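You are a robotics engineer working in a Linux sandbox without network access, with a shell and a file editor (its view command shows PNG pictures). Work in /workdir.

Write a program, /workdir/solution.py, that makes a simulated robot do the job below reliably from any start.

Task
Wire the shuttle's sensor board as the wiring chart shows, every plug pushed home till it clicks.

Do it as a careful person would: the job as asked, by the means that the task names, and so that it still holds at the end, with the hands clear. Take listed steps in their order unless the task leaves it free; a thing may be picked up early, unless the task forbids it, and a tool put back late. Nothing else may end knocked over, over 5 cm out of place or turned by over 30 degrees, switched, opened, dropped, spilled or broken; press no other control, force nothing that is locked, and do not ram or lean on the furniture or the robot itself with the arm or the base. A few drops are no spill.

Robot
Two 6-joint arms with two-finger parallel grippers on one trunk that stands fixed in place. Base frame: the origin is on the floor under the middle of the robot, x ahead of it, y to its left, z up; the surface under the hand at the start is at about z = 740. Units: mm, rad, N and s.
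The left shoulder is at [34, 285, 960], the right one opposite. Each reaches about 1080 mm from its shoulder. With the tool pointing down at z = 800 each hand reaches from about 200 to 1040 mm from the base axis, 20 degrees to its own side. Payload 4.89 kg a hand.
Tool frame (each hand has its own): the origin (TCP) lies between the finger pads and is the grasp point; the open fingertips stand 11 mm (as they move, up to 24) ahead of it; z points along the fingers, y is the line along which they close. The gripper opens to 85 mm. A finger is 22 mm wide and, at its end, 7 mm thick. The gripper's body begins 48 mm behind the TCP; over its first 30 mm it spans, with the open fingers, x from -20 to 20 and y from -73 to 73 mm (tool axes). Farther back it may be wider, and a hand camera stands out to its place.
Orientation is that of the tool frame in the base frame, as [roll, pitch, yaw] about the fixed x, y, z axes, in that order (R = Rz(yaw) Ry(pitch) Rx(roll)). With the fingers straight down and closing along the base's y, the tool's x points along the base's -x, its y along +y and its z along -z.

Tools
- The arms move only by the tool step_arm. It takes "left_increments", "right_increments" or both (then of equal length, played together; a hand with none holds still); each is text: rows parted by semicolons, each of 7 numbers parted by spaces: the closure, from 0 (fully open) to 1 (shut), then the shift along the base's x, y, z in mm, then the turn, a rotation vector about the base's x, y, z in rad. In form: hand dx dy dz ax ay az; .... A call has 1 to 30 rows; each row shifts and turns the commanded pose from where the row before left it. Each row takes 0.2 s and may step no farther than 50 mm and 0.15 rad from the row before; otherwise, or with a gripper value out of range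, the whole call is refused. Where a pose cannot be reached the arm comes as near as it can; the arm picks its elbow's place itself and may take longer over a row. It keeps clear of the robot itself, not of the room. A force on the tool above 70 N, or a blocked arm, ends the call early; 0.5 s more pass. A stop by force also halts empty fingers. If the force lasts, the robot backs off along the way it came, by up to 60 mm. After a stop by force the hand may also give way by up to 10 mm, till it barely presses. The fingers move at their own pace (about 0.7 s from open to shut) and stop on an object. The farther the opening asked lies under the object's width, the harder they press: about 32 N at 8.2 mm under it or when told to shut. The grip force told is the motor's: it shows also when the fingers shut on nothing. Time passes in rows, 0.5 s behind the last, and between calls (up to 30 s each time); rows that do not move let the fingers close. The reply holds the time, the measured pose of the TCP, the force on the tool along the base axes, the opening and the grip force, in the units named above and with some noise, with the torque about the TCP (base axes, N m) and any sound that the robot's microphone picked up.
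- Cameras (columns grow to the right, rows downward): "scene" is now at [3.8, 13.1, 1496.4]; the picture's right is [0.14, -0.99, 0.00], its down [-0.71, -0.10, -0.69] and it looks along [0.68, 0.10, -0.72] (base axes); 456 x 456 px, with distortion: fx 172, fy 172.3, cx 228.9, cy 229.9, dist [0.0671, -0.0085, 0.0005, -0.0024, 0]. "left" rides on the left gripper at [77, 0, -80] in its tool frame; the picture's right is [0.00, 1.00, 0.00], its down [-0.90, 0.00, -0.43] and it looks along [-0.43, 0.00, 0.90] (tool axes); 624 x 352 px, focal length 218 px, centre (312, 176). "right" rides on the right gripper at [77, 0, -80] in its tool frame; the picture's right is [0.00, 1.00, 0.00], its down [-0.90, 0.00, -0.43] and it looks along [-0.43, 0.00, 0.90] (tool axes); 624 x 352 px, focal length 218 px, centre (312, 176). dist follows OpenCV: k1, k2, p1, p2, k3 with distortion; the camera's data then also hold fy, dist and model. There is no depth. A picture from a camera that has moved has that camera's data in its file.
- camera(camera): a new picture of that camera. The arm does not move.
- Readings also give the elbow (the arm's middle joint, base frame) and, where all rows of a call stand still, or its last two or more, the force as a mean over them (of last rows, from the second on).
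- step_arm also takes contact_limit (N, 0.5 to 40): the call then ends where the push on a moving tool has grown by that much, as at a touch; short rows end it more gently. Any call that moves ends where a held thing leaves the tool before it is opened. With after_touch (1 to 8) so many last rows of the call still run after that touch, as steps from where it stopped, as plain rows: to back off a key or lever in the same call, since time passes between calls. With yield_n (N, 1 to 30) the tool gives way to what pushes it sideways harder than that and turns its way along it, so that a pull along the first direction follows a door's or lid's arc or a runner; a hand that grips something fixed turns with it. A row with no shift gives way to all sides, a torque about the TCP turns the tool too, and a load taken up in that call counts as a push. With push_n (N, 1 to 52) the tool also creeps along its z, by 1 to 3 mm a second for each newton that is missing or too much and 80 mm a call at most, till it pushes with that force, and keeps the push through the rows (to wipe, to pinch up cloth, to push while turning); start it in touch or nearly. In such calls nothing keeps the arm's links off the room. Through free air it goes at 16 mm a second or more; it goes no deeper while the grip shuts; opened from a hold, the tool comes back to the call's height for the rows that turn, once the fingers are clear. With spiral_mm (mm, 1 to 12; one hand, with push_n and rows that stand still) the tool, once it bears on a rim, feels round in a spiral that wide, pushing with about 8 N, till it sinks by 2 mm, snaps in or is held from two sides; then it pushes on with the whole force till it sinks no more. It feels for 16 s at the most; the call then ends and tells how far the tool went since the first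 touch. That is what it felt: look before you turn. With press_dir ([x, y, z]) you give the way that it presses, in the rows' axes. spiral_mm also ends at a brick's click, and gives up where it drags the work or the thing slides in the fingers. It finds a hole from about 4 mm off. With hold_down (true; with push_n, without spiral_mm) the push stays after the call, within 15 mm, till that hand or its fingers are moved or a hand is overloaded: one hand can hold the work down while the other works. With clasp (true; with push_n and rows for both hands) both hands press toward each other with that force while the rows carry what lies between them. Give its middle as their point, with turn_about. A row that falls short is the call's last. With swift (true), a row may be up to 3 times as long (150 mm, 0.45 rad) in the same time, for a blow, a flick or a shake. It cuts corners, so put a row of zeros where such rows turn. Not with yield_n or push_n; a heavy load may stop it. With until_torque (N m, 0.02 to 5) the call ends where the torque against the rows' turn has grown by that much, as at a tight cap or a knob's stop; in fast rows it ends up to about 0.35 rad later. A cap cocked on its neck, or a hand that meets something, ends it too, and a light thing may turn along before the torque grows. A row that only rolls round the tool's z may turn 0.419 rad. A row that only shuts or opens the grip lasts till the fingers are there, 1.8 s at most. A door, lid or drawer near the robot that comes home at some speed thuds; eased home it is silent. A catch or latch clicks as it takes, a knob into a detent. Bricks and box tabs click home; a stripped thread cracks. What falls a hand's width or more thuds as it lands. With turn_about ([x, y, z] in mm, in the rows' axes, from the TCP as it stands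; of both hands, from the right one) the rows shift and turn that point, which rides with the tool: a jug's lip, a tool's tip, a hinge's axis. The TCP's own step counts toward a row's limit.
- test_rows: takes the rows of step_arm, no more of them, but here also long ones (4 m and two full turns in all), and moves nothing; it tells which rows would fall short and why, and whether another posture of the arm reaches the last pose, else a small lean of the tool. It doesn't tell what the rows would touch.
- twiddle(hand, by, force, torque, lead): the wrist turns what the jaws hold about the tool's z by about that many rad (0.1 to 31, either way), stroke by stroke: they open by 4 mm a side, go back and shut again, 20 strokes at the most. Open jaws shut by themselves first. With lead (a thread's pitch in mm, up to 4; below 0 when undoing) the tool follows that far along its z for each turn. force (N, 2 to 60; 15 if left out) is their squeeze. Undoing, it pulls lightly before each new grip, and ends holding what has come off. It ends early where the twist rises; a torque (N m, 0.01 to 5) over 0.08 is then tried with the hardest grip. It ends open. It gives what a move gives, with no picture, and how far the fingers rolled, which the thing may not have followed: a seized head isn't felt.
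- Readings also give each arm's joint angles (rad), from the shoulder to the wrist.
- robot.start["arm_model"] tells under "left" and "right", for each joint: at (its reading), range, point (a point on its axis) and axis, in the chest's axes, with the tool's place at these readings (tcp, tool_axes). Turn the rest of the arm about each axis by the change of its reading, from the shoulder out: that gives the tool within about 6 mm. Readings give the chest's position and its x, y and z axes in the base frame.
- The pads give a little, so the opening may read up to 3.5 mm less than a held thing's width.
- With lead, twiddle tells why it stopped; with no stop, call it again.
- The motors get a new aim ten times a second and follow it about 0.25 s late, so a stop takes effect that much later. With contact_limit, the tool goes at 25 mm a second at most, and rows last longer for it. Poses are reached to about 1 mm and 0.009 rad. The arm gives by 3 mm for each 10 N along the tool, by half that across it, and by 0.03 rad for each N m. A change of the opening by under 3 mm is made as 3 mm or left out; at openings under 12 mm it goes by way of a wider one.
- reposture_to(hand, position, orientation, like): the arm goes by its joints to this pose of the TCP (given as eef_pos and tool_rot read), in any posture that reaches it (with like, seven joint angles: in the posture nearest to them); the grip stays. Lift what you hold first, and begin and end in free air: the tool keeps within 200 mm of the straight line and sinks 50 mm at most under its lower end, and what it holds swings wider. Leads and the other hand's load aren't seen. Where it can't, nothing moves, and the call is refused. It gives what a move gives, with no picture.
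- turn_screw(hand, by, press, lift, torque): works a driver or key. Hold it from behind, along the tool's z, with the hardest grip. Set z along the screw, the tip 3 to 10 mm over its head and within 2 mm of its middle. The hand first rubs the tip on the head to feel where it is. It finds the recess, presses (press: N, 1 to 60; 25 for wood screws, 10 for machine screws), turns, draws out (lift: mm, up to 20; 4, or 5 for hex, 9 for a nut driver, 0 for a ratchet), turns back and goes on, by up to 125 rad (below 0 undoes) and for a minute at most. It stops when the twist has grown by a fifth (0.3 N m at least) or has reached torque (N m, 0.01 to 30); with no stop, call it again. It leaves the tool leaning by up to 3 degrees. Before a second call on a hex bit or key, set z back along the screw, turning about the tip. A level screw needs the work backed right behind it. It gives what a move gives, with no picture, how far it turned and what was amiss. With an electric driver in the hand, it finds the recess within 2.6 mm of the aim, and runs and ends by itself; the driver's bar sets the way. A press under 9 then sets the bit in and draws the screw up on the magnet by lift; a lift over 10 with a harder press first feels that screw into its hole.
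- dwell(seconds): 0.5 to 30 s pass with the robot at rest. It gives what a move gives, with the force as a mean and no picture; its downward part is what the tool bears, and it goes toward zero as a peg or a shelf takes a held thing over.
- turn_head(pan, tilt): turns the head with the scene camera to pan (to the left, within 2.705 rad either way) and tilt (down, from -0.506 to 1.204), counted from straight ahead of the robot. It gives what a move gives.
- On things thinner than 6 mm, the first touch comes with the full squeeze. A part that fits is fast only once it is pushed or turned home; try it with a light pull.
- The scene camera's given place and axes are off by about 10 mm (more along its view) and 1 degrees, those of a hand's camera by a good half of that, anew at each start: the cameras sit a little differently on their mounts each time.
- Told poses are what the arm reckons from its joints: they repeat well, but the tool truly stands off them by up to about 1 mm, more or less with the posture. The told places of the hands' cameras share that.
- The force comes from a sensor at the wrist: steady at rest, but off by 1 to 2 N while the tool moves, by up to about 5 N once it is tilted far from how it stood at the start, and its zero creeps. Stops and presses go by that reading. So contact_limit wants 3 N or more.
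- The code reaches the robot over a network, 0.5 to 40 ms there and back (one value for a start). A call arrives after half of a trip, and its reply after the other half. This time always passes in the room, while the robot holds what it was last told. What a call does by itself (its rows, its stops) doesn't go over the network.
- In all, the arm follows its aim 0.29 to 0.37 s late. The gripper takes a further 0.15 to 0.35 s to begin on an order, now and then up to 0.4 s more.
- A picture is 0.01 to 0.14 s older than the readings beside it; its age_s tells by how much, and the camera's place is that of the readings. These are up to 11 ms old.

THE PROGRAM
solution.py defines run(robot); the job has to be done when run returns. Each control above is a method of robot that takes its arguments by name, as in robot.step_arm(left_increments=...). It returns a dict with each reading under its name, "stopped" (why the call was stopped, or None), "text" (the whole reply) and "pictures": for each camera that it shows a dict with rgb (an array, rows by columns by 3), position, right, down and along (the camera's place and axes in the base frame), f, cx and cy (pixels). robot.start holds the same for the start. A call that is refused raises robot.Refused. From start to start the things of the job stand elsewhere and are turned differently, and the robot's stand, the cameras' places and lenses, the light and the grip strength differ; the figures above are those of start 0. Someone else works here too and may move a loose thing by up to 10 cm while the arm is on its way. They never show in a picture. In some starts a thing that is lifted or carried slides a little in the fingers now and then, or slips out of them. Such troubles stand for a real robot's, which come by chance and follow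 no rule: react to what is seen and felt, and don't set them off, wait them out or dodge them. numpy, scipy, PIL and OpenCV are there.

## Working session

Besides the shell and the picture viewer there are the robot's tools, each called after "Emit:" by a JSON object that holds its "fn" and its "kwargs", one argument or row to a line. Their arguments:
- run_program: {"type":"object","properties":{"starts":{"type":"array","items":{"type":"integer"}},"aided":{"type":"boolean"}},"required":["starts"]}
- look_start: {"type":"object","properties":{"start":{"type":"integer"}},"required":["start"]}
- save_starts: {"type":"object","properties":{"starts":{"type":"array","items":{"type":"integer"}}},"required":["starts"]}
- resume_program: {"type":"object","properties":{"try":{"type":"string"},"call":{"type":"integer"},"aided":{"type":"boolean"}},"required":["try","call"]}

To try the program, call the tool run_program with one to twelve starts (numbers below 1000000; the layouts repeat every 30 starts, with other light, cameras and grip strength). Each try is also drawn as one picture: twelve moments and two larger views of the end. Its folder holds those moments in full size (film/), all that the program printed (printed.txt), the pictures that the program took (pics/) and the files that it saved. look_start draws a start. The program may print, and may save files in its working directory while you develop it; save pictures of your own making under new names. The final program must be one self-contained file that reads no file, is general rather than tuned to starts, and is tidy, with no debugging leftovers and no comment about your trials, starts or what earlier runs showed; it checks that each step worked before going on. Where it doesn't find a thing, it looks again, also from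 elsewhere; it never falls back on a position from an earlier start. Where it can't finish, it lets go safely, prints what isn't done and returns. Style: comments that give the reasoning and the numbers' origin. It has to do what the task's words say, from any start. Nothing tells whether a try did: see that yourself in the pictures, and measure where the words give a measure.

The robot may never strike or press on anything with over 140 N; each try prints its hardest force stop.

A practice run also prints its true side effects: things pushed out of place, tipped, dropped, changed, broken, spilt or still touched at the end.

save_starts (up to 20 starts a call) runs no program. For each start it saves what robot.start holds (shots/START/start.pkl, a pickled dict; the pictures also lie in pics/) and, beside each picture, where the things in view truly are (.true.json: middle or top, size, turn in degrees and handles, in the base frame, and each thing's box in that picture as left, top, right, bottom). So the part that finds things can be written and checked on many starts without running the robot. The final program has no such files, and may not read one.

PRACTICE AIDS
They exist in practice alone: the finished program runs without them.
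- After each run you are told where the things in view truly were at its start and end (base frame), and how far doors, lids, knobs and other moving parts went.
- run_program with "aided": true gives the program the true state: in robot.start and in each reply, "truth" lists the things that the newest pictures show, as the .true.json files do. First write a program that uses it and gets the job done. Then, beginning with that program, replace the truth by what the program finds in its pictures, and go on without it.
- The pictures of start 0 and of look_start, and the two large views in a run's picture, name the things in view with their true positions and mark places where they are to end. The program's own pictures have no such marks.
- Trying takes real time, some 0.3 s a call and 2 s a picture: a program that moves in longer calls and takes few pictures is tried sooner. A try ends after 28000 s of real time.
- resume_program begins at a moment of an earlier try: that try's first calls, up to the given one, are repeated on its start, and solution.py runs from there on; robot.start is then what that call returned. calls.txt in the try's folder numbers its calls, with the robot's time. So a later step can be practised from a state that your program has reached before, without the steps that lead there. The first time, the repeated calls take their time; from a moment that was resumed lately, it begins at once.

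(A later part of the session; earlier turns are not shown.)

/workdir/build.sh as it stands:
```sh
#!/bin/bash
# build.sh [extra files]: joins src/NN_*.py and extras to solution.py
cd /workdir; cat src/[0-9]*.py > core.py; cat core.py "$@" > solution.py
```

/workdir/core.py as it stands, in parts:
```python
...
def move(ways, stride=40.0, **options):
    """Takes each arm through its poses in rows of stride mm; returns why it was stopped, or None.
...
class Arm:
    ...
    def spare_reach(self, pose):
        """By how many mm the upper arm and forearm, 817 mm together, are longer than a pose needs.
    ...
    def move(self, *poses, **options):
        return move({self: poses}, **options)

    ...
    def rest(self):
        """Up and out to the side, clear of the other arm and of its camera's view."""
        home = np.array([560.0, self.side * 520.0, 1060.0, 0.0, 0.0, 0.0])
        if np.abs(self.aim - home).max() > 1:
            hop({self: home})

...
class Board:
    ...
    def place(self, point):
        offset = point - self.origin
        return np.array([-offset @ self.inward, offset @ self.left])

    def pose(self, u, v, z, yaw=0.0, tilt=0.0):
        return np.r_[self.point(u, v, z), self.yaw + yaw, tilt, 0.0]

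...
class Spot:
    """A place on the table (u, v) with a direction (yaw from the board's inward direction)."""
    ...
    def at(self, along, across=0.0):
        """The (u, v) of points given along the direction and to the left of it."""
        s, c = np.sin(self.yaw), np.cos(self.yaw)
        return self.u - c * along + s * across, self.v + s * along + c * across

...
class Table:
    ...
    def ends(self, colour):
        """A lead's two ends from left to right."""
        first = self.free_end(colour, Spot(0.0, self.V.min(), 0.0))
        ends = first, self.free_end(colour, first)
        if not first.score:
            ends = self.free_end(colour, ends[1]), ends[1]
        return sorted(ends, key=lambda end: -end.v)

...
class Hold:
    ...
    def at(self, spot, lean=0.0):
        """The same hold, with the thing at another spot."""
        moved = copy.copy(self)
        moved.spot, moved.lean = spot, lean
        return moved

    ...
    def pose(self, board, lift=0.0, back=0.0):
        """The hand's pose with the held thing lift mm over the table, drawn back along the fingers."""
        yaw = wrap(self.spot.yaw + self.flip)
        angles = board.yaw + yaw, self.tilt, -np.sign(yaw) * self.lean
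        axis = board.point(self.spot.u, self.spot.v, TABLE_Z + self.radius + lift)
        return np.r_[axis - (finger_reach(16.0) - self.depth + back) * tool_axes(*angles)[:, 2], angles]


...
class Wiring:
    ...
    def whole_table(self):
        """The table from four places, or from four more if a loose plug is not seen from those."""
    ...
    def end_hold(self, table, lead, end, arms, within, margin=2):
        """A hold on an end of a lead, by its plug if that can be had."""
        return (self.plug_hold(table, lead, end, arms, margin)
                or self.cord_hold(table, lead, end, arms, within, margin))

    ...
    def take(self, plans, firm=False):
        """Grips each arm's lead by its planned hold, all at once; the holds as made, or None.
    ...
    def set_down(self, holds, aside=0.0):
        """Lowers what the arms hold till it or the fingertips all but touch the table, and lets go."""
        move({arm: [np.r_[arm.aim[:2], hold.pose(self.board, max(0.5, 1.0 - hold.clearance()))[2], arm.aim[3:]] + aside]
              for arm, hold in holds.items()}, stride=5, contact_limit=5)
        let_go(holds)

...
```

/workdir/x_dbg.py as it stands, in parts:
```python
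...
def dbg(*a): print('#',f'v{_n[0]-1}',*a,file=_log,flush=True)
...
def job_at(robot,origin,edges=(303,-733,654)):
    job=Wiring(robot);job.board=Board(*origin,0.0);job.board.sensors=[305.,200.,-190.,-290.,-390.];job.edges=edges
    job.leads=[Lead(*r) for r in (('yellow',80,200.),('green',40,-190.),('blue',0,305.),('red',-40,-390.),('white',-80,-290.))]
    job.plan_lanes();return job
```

```bash
cd /workdir
cat > x_relay.py <<'E'

HANGING=555.
def arc(self,hold,low,pivot):
    poses=[]
    for angle in np.linspace(0,np.pi/2,9):
        out,up=np.cos(angle)**1.5,np.sin(angle)**1.5
        held=hold.at(Spot(pivot[0]+out*(low.u-pivot[0]),pivot[1]+out*(low.v-pivot[1]),out*low.yaw))
        held.tilt=min(1.0,2*up)
        poses.append(held.pose(self.board,5+HANGING*up))
    return np.array(poses)
def run(robot):
    st=robot.start
    y0,c,goals,k={0:(90.,'yellow',[Spot(160,575,1.57),Spot(170,60,-1.57)],0),1:(40.,'green',[Spot(150,575,1.57),Spot(130,60,-1.57)],0)}[int(st['time']<700)]
    job=job_at(robot,(890.5,y0,792));L,R=job.arms
    lead=[l for l in job.leads if l.colour==c][0]
    table=job.whole_table();ends=table.ends(c);dbg('ends',ends)
    end=[e for e in ends if e.score and e.u>0][0];far=max(ends,key=end.distance)
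    arm=L;R.rest()
    hold=job.take({arm:(lead,job.end_hold(table,lead,end,[arm],80))})[arm]
    up=arc(job,hold,hold.spot,far.at(35));down=arc(job,hold,goals[0],goals[1].at(60))
    dbg('reach',[round(arm.spare_reach(p)) for p in up],[round(arm.spare_reach(p)) for p in down])
    hi=np.r_[0,0,45,0,0,0]
    def t(tag):
        r=robot.camera(camera='scene');dbg(tag,arm.force,[(*job.board.place(np.array(x['centre'])).round(),x['centre'][2]) for x in r['truth'] if x['name']==c+' plug'])
    robot.turn_head(pan=0.4,tilt=0.6)
    for tag,ps in (('u1',up[:4]),('u2',up[4:7]),('u3',[*up[7:],up[-1]+hi]),('over',[down[-1]+hi]),('d1',down[:5:-1]),('d2',down[5:2:-1]),('d3',down[2::-1])):
        s=arm.move(*ps,stride=20,contact_limit=12);t(tag+str(s))
    job.set_down({arm:hold.at(goals[0])})
    job.whole_table()
E
./build.sh x_dbg.py x_relay.py; grep -n 'map 12 ' -B2 runs/027_start51/log.txt | cut -c1-60; grep -n 'map 6 ' -B2 runs/027_start55/log.txt | cut -c1-60; grep -E ' (74[0-9])\.[0-9] s' runs/027_start51/calls.txt | tail -3;  grep -E ' (4[0-9][0-9])\.[0-9] s' runs/027_start55/calls.txt | grep camera | tr '\n' ';'
```

```text
474-735.8 left 1  aim [725.89 374.18 970.    -0.     0.     
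475-736.8 right 1  aim [ 725.43 -235.82  970.     -0.      0
476:# v101 map 12 {'r': [(67,-126,1.43), (73,-643,-1.39)], '
293-451.2 left 1  aim [724.17 324.38 970.     0.     0.     
294-452.1 right 1  aim [ 725.26 -285.61  970.      0.      0
295:# v74 map 6 {'r': [(98,-134,1.46), (90,-652,-1.58)], 'y'
390 747.3 s camera
391 748.8 s step_arm
392 749.7 s step_arm
243 437.6 s camera;245 438.5 s camera;248 441.9 s camera;250 442.8 s camera;253 446.8 s camera;255 447.7 s camera;258 451.3 s camera;260 452.1 s camera;264 463.4 s camera;275 487.6 s camera;277 488.4 s camera;280 491.9 s camera;282 492.7 s camera;
```

```bash
cd /workdir && ls && cat build.sh && cat x_dbg.py && cat x_relay.py && ls runs | tail -30
```

```text
base.py
build.sh
core.py
dev.py
first_maps.pkl
lifts.py
log.txt
maps.py
mine.py
mine2.py
mont.py
pics
runs
shots
sol_backup.py
solution.py
src
src_v1
src_v2
src_v3
src_v4
src_v6
src_v7
start0
summ.sh
t1.py
t2.py
t3.py
t4.py
t5.py
t6.py
t7.py
t8.py
t9.py
track.py
util.py
view
x_198.py
x_chart.py
x_collect.py
x_dbg.py
x_relay.py
x_roll.py
x_stretch.py
x_survey.py
x_watch.py
#!/bin/bash
# build.sh [extra files]: joins src/NN_*.py and extras to solution.py
cd /workdir; cat src/[0-9]*.py > core.py; cat core.py "$@" > solution.py

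import json as _json, pickle as _pickle
np.set_printoptions(precision=3,suppress=True,linewidth=200)
_look=Arm.look
_n=[0]
def _dlook(self):
    self.wait()
    r=self.robot.camera(camera=self.name)
    v=View(r["pictures"][self.name], self.width, self.mount)
    v.truth=r.get('truth');v.n=_n[0]
    ok,png=cv2.imencode('.png',v.rgb)
    pic={k:x for k,x in r["pictures"][self.name].items() if k!='rgb'}
    _pickle.dump(dict(pic=pic,png=png,width=self.width,mount=self.mount,arm=self.name,truth=v.truth,t=self.reply['time'],aim=self.aim),open(f'v{_n[0]:03d}.pkl','wb'));_n[0]+=1
    return v
Arm.look=_dlook
_play=play
_log=open('log.txt','w')
def play(rows,**k):
    s=_play(rows,**k)
    for self,rr in rows.items():
        r=self.reply
        print(r['time'],self.name,len(rr),{a:b for a,b in k.items() if a!='press_dir'} or '','aim',self.aim.round(2),'at',r[self.name+'_eef_pos'],'F',r[self.name+'_contact_force'],'w',self.width,(s or '')[:110],r.get('heard') or '',file=_log,flush=True)
    if r.get('heard') and r['heard']!='snap': dbg('HEARD',r['time'],r['heard'])
    return s
def dbg(*a): print('#',f'v{_n[0]-1}',*a,file=_log,flush=True)
Spot.__repr__=lambda s:f'({s.u:.0f},{s.v:.0f},{s.yaw:.2f})'
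Hold.__repr__=lambda s:f'{"plug" if s.on_plug else "cord"}{s.spot}/d{s.depth:.1f}r{s.lean:.2f}'
_Tinit=Table.__init__
def _dT(self,board,views,*a,**k):
    _Tinit(self,board,views,*a,**k);self.views=views;self.b=board
    _pickle.dump((board.origin,board.yaw,board.sensors),open('board.pkl','wb'))
Table.__init__=_dT
_m=[0]
def dbg_table(T):
    g=T.b.point(T.U,T.V,748);best=np.full(T.U.shape,1e9);im=np.zeros(T.U.shape+(3,),np.uint8)
    for w in T.views:
        d=np.linalg.norm(g-w.origin,axis=2);m=(w.sample(g,w.unhidden())>0)&(d<best);im[m]=w.sample(g)[m];best[m]=d[m]
    for k,ps in T.plugs.items():
        for p in ps:
            P=lambda a:(int(round(p.at(a)[1]-T.V[0,0])),int(round(p.at(a)[0]-T.U[0,0])))
            cv2.line(im,P(36),P(48),(255,0,255),2)
    im=np.ascontiguousarray(im[70:455,::-1,::-1][:,100:1580])
    cv2.putText(im,f'm{_m[0]} v{_n[0]-1}',(5,30),0,.9,(0,255,255),2)
    cv2.imwrite(f'm{_m[0]:02d}.jpg',im);dbg('map',_m[0],{k[0]:v for k,v in T.plugs.items()});_m[0]+=1
def dbg_held(arm,b,v): pass
def job_at(robot,origin,edges=(303,-733,654)):
    job=Wiring(robot);job.board=Board(*origin,0.0);job.board.sensors=[305.,200.,-190.,-290.,-390.];job.edges=edges
    job.leads=[Lead(*r) for r in (('yellow',80,200.),('green',40,-190.),('blue',0,305.),('red',-40,-390.),('white',-80,-290.))]
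    job.plan_lanes();return job

HANGING=555.
def arc(self,hold,low,pivot):
    poses=[]
    for angle in np.linspace(0,np.pi/2,9):
        out,up=np.cos(angle)**1.5,np.sin(angle)**1.5
        held=hold.at(Spot(pivot[0]+out*(low.u-pivot[0]),pivot[1]+out*(low.v-pivot[1]),out*low.yaw))
        held.tilt=min(1.0,2*up)
        poses.append(held.pose(self.board,5+HANGING*up))
    return np.array(poses)
def run(robot):
    st=robot.start
    y0,c,goals,k={0:(90.,'yellow',[Spot(160,575,1.57),Spot(170,60,-1.57)],0),1:(40.,'green',[Spot(150,575,1.57),Spot(130,60,-1.57)],0)}[int(st['time']<700)]
    job=job_at(robot,(890.5,y0,792));L,R=job.arms
    lead=[l for l in job.leads if l.colour==c][0]
    table=job.whole_table();ends=table.ends(c);dbg('ends',ends)
    end=[e for e in ends if e.score and e.u>0][0];far=max(ends,key=end.distance)
    arm=L;R.rest()
    hold=job.take({arm:(lead,job.end_hold(table,lead,end,[arm],80))})[arm]
    up=arc(job,hold,hold.spot,far.at(35));down=arc(job,hold,goals[0],goals[1].at(60))
    dbg('reach',[round(arm.spare_reach(p)) for p in up],[round(arm.spare_reach(p)) for p in down])
    hi=np.r_[0,0,45,0,0,0]
    def t(tag):
        r=robot.camera(camera='scene');dbg(tag,arm.force,[(*job.board.place(np.array(x['centre'])).round(),x['centre'][2]) for x in r['truth'] if x['name']==c+' plug'])
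    robot.turn_head(pan=0.4,tilt=0.6)
    for tag,ps in (('u1',up[:4]),('u2',up[4:7]),('u3',[*up[7:],up[-1]+hi]),('over',[down[-1]+hi]),('d1',down[:5:-1]),('d2',down[5:2:-1]),('d3',down[2::-1])):
        s=arm.move(*ps,stride=20,contact_limit=12);t(tag+str(s))
    job.set_down({arm:hold.at(goals[0])})
    job.whole_table()
026_start108
026_start32
026_start33
026_start34
026_start35
026_start37
026_start39
026_start42
026_start44
026_start45
026_start78
026_start82
027_start112
027_start138
027_start43
027_start46
027_start47
027_start50
027_start51
027_start53
027_start54
027_start55
027_start56
027_start74
028_start51
029_start51
030_start51
031_start47
032_start53
033_start46
```

```bash
cd /workdir && cat src/60_job.py | sed -n 1,400p
```

```text
# ---------------------------------------------------------------- handling the leads

GRIP_TILT = 0.2             # keeps the hand's body off the board while a plug goes in
KNUCKLES = (66.0, 20.0, 90.0)   # the hand's half width and half depth, and how far over the tips that is
UPRIGHT_FROM = 72.0         # the u from which the hand needn't lean away from the sensors
NEAR_HOLD = 80.0            # held this near its plug, a cord carries it; from farther it dangles and kinks
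FAR_HOLD = 170.0            # as far from its plug as a cord is ever held for a lift
HANDS_APART = 300.0         # leaves room for the two cameras, which stand out towards each other
WRIST_TURN = 2.3            # how far the wrist safely turns either way
SEATED = PLUG_TIP - 12.5    # u of the middle of a plug's body when it is home
SIDEWAYS = 420.0            # how far to the side of its port a plugged lead reaches, less 15 mm of slack
SOCKET_OPENING = 26.0       # clears a seated plug by 5 mm, and its neighbours by 12
TIME_LIMIT = 3300.0         # s, some three times what the job takes
OVER_CORDS = 2 * CORD_RADIUS + 0.8  # the height at which the fingertips pass over a cord on the table


class Lead:
    """A row of the chart: the lead's colour and the v of its two sockets."""

    def __init__(self, colour, port, sensor):
        self.colour, self.port, self.sensor = colour, port, sensor
        self.side = 1 if sensor > port else -1
        self.lane = None        # where its left and right plug are to lie before it is plugged in
        self.lifted = False
        self.times_laid = 0     # in its lane
        self.plugged = set()    # the v of the sockets that it is in
        self.failures = []      # spots at which taking or sweeping it came to nothing
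        self.crowded = []       # spots at which a cord was seen or felt right beside its plug

    def forget(self):
        self.failures, self.crowded = [], []


def among(spot, spots):
    return any(spot.distance(other) < 10 for other in spots)


class Hold:
    """A way to take a plug or a cord.

    The fingertips reach depth mm past its axis, and the hand leans away from the board by lean.
    """

    def __init__(self, spot, radius, opening, depth, lean=0.0, tilt=0.0):
        self.spot, self.radius, self.opening = spot, radius, opening
        self.depth, self.lean, self.tilt = depth, lean, tilt
        self.on_plug = radius == PLUG_RADIUS
        self.firm = self.on_plug and depth > 2.9
        # A thing that points at the robot is held back to front.
        self.flip = np.pi * (abs(spot.yaw) > WRIST_TURN)

    def fits(self, width):
        # The pads give, so the opening may read a little less than the thing's width.
        return 13.5 < width < 17.5 if self.on_plug else 0.8 < width < 6.5

    def at(self, spot, lean=0.0):
        """The same hold, with the thing at another spot."""
        moved = copy.copy(self)
        moved.spot, moved.lean = spot, lean
        return moved

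    def clearance(self):
        """How far the open fingertips' lowest edge is over the table while the thing lies on it."""
        return (self.radius - self.depth - PAD_HALF_WIDTH * np.sin(self.tilt)
                - (self.opening / 2 + PAD_THICKNESS) * np.sin(self.lean))

    def pose(self, board, lift=0.0, back=0.0):
        """The hand's pose with the held thing lift mm over the table, drawn back along the fingers."""
        yaw = wrap(self.spot.yaw + self.flip)
        angles = board.yaw + yaw, self.tilt, -np.sign(yaw) * self.lean
        axis = board.point(self.spot.u, self.spot.v, TABLE_Z + self.radius + lift)
        return np.r_[axis - (finger_reach(16.0) - self.depth + back) * tool_axes(*angles)[:, 2], angles]


def set_openings(openings, rows=1):
    for arm, opening in openings.items():
        arm.opening = opening
    play({arm: np.zeros((rows, 6)) for arm in openings})


def let_go(holds):
    """Opens the fingers and leaves them round the things for 2 s, in which these stop rolling."""
    if holds:
        set_openings({arm: hold.opening for arm, hold in holds.items()}, rows=10)
        move({arm: [arm.aim - np.r_[40 * arm.axes[:, 2], 0, 0, 0]] for arm in holds}, stride=15)


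class Wiring:
    """The job.

    The cords are springy, a plug's shoulder hooks any cord that it is dragged across, and a nudged
    lead may roll off the table. So the leads are first lifted by both ends, topmost first, into lanes
    on their sensors' side. Then they are plugged in, the front lane first: the loop that a lead
    makes swings outward, where by then no loose lead is left.
    """

    def __init__(self, robot):
        self.arms = [Arm(robot, "left"), Arm(robot, "right")]
        self.board, self.edges, self.leads = None, None, []

    # ------------------------------------------------------------ looking

    def arm_for(self, *poses):
        """The arm that reaches all the poses best; the other one gets out of its way."""
        other, arm = sorted(self.arms, key=lambda arm: min(map(arm.reaches, poses)))
        other.rest()
        return arm

    def views_from_above(self, vs):
        """From here each arm's camera sees from the sockets to the table's front edge."""
        if self.arms[0].reply["time"] > TIME_LIMIT:
            raise Unfinished("the leads will not come right")
        for arm in vs:
            arm.opening = FULL_OPENING
        hop({arm: self.board.pose(165, v, 970) for arm, v in vs.items()})
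        return [arm.look() for arm in vs]

    def table_near(self, v):
        table = Table(self.board, self.views_from_above({self.arm_for(self.board.pose(165, v, 970)): v}), self.edges)
        dbg_table(table)
        return table

    def whole_table(self):
        """The table from four places, or from four more if a loose plug is not seen from those."""
        views = []
        for places in (((130, -480), (440, -170)), ((590, -20), (285, -325))):
            views += [view for vs in places for view in self.views_from_above(dict(zip(self.arms, vs)))]
            self.edges = self.edges or Table(self.board, views).edges()
            table = Table(self.board, views, self.edges)
            if all(len(table.plugs[lead.colour]) + len(lead.plugged) >= 2 for lead in self.leads):
                break
        dbg_table(table)
        return table

    # ------------------------------------------------------------ where a lead can be taken

    def from_edge(self, spot):
        front, right, left = self.edges
        return min(front - spot.u, spot.v - right, left - spot.v)

    def lean_needed(self, spot, arms):
        """How far one of these hands must lean to reach the spot and keep 4 mm off the sensors, or None."""
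        if self.from_edge(spot) <= 2:
            return None
        beside = max(spot.v - self.board.sensors[0], self.board.sensors[-1] - spot.v) > 125
        width, depth, height = KNUCKLES
        for lean in (0.0, 0.1, 0.15, 0.2, 0.25, 0.3, 0.35):
            bulge = (abs(np.sin(spot.yaw)) * (width * np.cos(lean) - height * np.sin(lean))
                     + abs(np.cos(spot.yaw)) * depth)
            # A finger must not come down on the base plate, nor the camera face the board.
            clear = (spot.u > max(bulge + 4, PLATE_EDGE + (7 if lean > 0.22 else 20))
                     and (spot.u > 110 or abs(spot.yaw) < WRIST_TURN))
            pose = Hold(spot, 0.0, 0.0, 0.0, lean).pose(self.board)
            if (beside or clear) and any(arm.reaches(pose) > 5 for arm in arms):
                return lean
        return None

    def obstacles(self, table, lead, plug=None):
        """What lies higher than a cord, and the other leads' cords."""
        cords = table.other_cords(lead.colour)
        raised = np.zeros_like(cords)
        for v in (v for other in self.leads for v in other.plugged):
            raised |= np.hypot(table.U, table.V - v) < 125
        # A cord leaves its socket 50 mm up, where the hand is some 10 mm wider than at its tips.
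        raised = cv2.dilate((raised & cords).astype(np.uint8), np.ones((21, 21), np.uint8)) > 0
        return table.other_plugs(plug) | raised, cords

    def plug_hold(self, table, lead, plug, arms, margin=2, tilt=0.0):
        """A firm hold if the plug lies flat and free, a shallow one over cords beside it, or None."""
        lean = self.lean_needed(plug, arms) if plug.score and not among(plug, lead.failures) else None
        if lean is None:
            return None
        high, cords = self.obstacles(table, lead, plug)
        opening = 22.0 if lean else 24.0
        size = PAD_HALF_WIDTH + margin, PAD_HALF_WIDTH + margin, opening / 2 + PAD_THICKNESS + margin
        if table.touches(high, plug, *size) or table.touches(cords, plug, 10, 10, 4):
            return None
        # The fingertips' lowest edge stays a mm over the table, or over the cords.
        floor = 1.0
        if among(plug, lead.crowded) or table.touches(cords, plug, *size) or table.touches(cords, plug, 20, 28, 7):
            floor, tilt = OVER_CORDS, 0.0
        depth = Hold(plug, PLUG_RADIUS, opening, 0.0, lean, tilt).clearance() - floor
        return Hold(plug, PLUG_RADIUS, opening, depth, lean, tilt) if depth > 1.5 else None

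    def cord_hold(self, table, lead, near, arms, within, margin=2):
        """A hold on the free stretch of cord that is nearest to a spot and points its way, or None."""
        high, cords = self.obstacles(table, lead)
        size = 12 + margin, 12 + margin, 15 + margin
        for spot in sorted(table.cord_spots(lead.colour), key=near.distance):
            if spot.distance(near) > within:
                break
            if np.cos(spot.yaw - near.yaw) < 0:
                spot = spot.turned(np.pi)
            # Where the cord rises to a socket, the fingers would miss it.
            lean = self.lean_needed(spot, arms)
            if (lean is None or among(spot, lead.failures) or table.touches(high, spot, *size)
                    or any(np.hypot(spot.u, spot.v - v) < 160 for v in lead.plugged)):
                continue
            hold = Hold(spot, CORD_RADIUS, 16.0, 0.0, lean)
            # From a plug on the base plate it comes down through the air, over any other cord.
            if lean <= 0.3 and table.comes_off_plate(lead.colour, spot):
                hold.depth = hold.clearance() - OVER_CORDS
                return hold
            # On the table it is too thin for fingers that lean more than slightly.
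            if lean <= 0.1 and not table.touches(cords, spot, *size):
                hold.depth = CORD_RADIUS - 0.6 - 10 * lean
                return hold
        return None

    def end_hold(self, table, lead, end, arms, within, margin=2):
        """A hold on an end of a lead, by its plug if that can be had."""
        return (self.plug_hold(table, lead, end, arms, margin)
                or self.cord_hold(table, lead, end, arms, within, margin))

    # ------------------------------------------------------------ single actions

    def check_hold(self, arm, lead, hold):
        """What a close look makes of a planned hold: the thing may have rolled or been moved."""
        table = Table(self.board, [arm.look()], self.edges)
        plugs = [plug for plug in table.plugs[lead.colour] if plug.distance(hold.spot) < 120]
        if hold.on_plug and plugs:
            if not hold.firm and not hold.lean:
                # From close by, the fingers may hide the cord that was seen beside the plug.
                lead.crowded.append(hold.spot)
            found = (self.plug_hold(table, lead, plugs[0], [arm], 0, hold.tilt)
                     or self.cord_hold(table, lead, plugs[0], [arm], 100))
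        else:
            found = self.cord_hold(table, lead, hold.spot, [arm], 60, 0)
        dbg('take', lead.colour, hold, '->', found)
        if not found or abs(wrap(found.spot.yaw - hold.spot.yaw)) > 0.7:
            return None
        found.flip = hold.flip
        return found

    def descend(self, holds):
        """Lowers the open fingers round the things; the arms that met something on the way."""
        for arm, hold in holds.items():
            arm.opening = hold.opening
        move({arm: [hold.pose(self.board, back=22)] for arm, hold in holds.items()})
        for arm in holds:
            arm.trim()
        poses = {arm: hold.pose(self.board) for arm, hold in holds.items()}
        if stopped := move({arm: [pose] for arm, pose in poses.items()}, stride=4, contact_limit=5):
            dbg('touched', stopped[:40], [arm.position - pose[:3] for arm, pose in poses.items()])
            # A touch within the last mm is the table's.
            if blocked := [arm for arm, pose in poses.items() if arm.position[2] > pose[2] + 1.2]:
                return [arm for arm in blocked if f"{arm.name} hand" in stopped] or blocked
            move({arm: [hold.pose(self.board, back=0.8)] for arm, hold in holds.items()})
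        return []

    def take(self, plans, firm=False):
        """Grips each arm's lead by its planned hold, all at once; the holds as made, or None.

        A lead's free end often rolls when the other end is gripped or let go, so a hand that has
        got hold keeps it while the other tries again.
        """
        plans, held = dict(plans), {}
        for _ in range(5):
            for arm, (_, hold) in plans.items():
                arm.opening = hold.opening
            hop({arm: hold.pose(self.board, back=80) for arm, (_, hold) in plans.items()})
            found = {arm: self.check_hold(arm, *plan) for arm, plan in plans.items()}
            if refused := [arm for arm, hold in found.items() if not hold or (firm and not hold.firm)]:
                for arm in refused:
                    lead, hold = plans[arm]
                    (lead.crowded if found[arm] and found[arm].on_plug else lead.failures).append(hold.spot)
                break
            # Only what lies right under the hand is seen well enough, and is known to lie still.
            moved = any(hold.spot.distance(plans[arm][1].spot) > 12 for arm, hold in found.items())
            plans = {arm: (plans[arm][0], hold) for arm, hold in found.items()}
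            if moved:
                continue
            if not (failed := self.descend(found)):
                set_openings(dict.fromkeys(found, 0.0))
                failed = [arm for arm, hold in found.items() if not hold.fits(arm.width)]
                held.update({arm: hold for arm, hold in found.items() if arm not in failed})
            if not failed:
                return held
            dbg('GRIP FAILED', [(arm.opening, arm.width) for arm in failed])
            # The next try is a shallower one, or one farther along the cord.
            for lead, hold in map(plans.get, failed):
                (lead.crowded if hold.firm and not among(hold.spot, lead.crowded) else lead.failures).append(hold.spot)
            plans = {arm: plan for arm, plan in plans.items() if arm not in held}
            let_go({arm: found[arm] for arm in plans})
        else:
            for lead, hold in plans.values():
                lead.failures.append(hold.spot)
        let_go(held)
        return None

    def carry(self, holds, goals, lift, sway=0.0):
        """Lifts what the arms hold and sets it down at their goals, or where the pull on it grows.

        The hands go sway mm to the left as they rise, and back as they come down.
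        """
        there = {arm: hold.at(goals[arm], self.lean_needed(goals[arm], [arm]) or 0.0) for arm, hold in holds.items()}
        aside = np.r_[sway * self.board.left, 0, 0, 0]
        stopped = move({arm: [hold.pose(self.board, lift) + aside, there[arm].pose(self.board, lift) + aside]
                        for arm, hold in holds.items()}, stride=10, contact_limit=8)
        dbg('carried', list(goals.values()), sway or '', stopped, [arm.width for arm in holds])
        self.set_down(there, -aside)

    def set_down(self, holds, aside=0.0):
        """Lowers what the arms hold till it or the fingertips all but touch the table, and lets go."""
        move({arm: [np.r_[arm.aim[:2], hold.pose(self.board, max(0.5, 1.0 - hold.clearance()))[2], arm.aim[3:]] + aside]
              for arm, hold in holds.items()}, stride=5, contact_limit=5)
        let_go(holds)

    def sweep(self, spot):
        """Pushes what lies at the spot away from the board with the sides of the fingers.

        Closing along the board, the hand is slim enough to get right in front of the sensors.
        """
        dbg('sweep', spot)

        def pose(u, height):
            fingers = Hold(Spot(u, spot.v, 0.0), 0.0, 12.0, -PAD_HALF_WIDTH * np.sin(0.25), tilt=0.25)
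            return fingers.pose(self.board, height)

        # The fingers come down behind it, but no nearer than 7 mm to the sockets' faces.
        start, off_plate = max(spot.u - 28, 18.0), PLATE_EDGE + PAD_HALF_WIDTH + 3
        height = PLATE_HEIGHT + 1.5 if start < off_plate else 1.5
        arm = self.arm_for(pose(start, height))
        arm.opening = 12.0
        hop({arm: pose(start, 26.0)})
        arm.trim()
        if not arm.move(pose(start, height), stride=4, contact_limit=5):
            past = max(start, off_plate)
            arm.move(pose(past, height), pose(past + 8, 1.5), pose(max(past + 20, UPRIGHT_FROM), 1.5),
                     stride=2, contact_limit=10)
        arm.shift(40 * UP, stride=15)

    def free_spot(self, table, lead, end):
        """A clear place near an end of a lead where it could lie instead."""
        front, right, left = self.edges
        room = ndimage.distance_transform_edt(table.seen & ~np.logical_or(*self.obstacles(table, lead, end)))
        allowed = ((table.U > UPRIGHT_FROM + 20) & (table.U < front - 70)
                   & (table.V > right + 60) & (table.V < left - 60))
        for v in lead.plugged:
            allowed &= np.hypot(table.U, table.V - v) < LEAD_LENGTH - 50
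        if not lead.plugged:
            # Near the board, the arm that is to lift this end reaches 140 mm past the robot's middle.
            side = np.sign(end.v - max(table.ends(lead.colour), key=end.distance).v)
            allowed &= side * (table.V + self.board.origin[1]) > -140
        # The hand must not cross a cord on its way down from a socket.
        for v in (v for other in self.leads if other is not lead for v in other.plugged):
            allowed &= (table.V - v) * (end.v - v) > 0
        merit = np.minimum(room, 45) - 0.15 * np.abs(np.hypot(table.U - end.u, table.V - end.v) - 40)
        cell = np.unravel_index(np.where(allowed, merit, -np.inf).argmax(), room.shape)
        return table.U[cell], table.V[cell]

    def shift_end(self, lead, hold, goal):
        arm = self.arm_for(hold.pose(self.board), hold.at(goal).pose(self.board))
        if held := self.take({arm: (lead, hold)}):
            self.carry(held, {arm: goal}, 25)

    def haul_in(self, lead, hold):
        """Brings back the free half of a lead that hangs from its socket over the front edge.

        The edge is at about the lead's middle. Raised 180 mm and drawn in, that place stays within
        the cord's reach from the socket, and the plug comes up over the edge.
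        """
        dbg('haul in', lead.colour, hold)
        anchor, = lead.plugged
        side = lead.side if abs(hold.spot.yaw) > WRIST_TURN else np.sign(hold.spot.yaw)
        high, goal = (Spot(120, anchor + side * v, side * np.pi / 2) for v in (160, 110))
        arm = self.arm_for(hold.pose(self.board), hold.at(goal).pose(self.board))
        if held := self.take({arm: (lead, hold)}):
            hold = held[arm]
            arm.move(hold.at(Spot(*hold.spot.at(-30), hold.spot.yaw)).pose(self.board, 30),
                     hold.at(high).pose(self.board, 180), stride=8, contact_limit=8)
            # Coming down, the hand draws back from the plug, or the cord would curl over it.
            self.carry({arm: hold.at(goal)}, {arm: goal}, 20)

    def loosen(self, table, lead, end):
        """Moves an end of a lead that cannot be taken properly where it lies."""
        dbg('loosen', lead.colour, end)
        front, right, left = self.edges
        if hold := self.end_hold(table, lead, end, self.arms, 110 if lead.plugged else FAR_HOLD):
            if lead.plugged and not end.score and end.u > front - 15:
                return self.haul_in(lead, hold)
            u, v = self.free_spot(table, lead, end)
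            yaw = np.clip(hold.spot.yaw, -1.7, 1.7) if hold.on_plug else hold.spot.yaw
            return self.shift_end(lead, hold, Spot(hold.spot.u + u - end.u, hold.spot.v + v - end.v, yaw))
        high, _ = self.obstacles(table, lead, end)
        for spot in (Spot(*end.at(along), 0.0) for along in (-3, -45, -90)):
            if 20 < spot.u < UPRIGHT_FROM and not (among(spot, lead.failures) or table.touches(high, spot, 0, 40, 15)):
                lead.failures.append(spot)
                return self.sweep(spot)
        # The end follows a pull along the cord: from the other end, unless that is plugged in.
        far = end if lead.plugged else max(table.ends(lead.colour), key=end.distance)
        if not (hold := self.end_hold(table, lead, far, self.arms, LEAD_LENGTH)):
            return lead.forget()
        # Where the table has no room left for a pull, the cord is stiff enough for a push.
        room = min(far.v - right, left - far.v) - 50
        u, v = hold.spot.at(min(room, 90) if room > 30 and not lead.plugged else -70)
        self.shift_end(lead, hold, Spot(np.clip(u, UPRIGHT_FROM + 20, front - 80), v, hold.spot.yaw))
```

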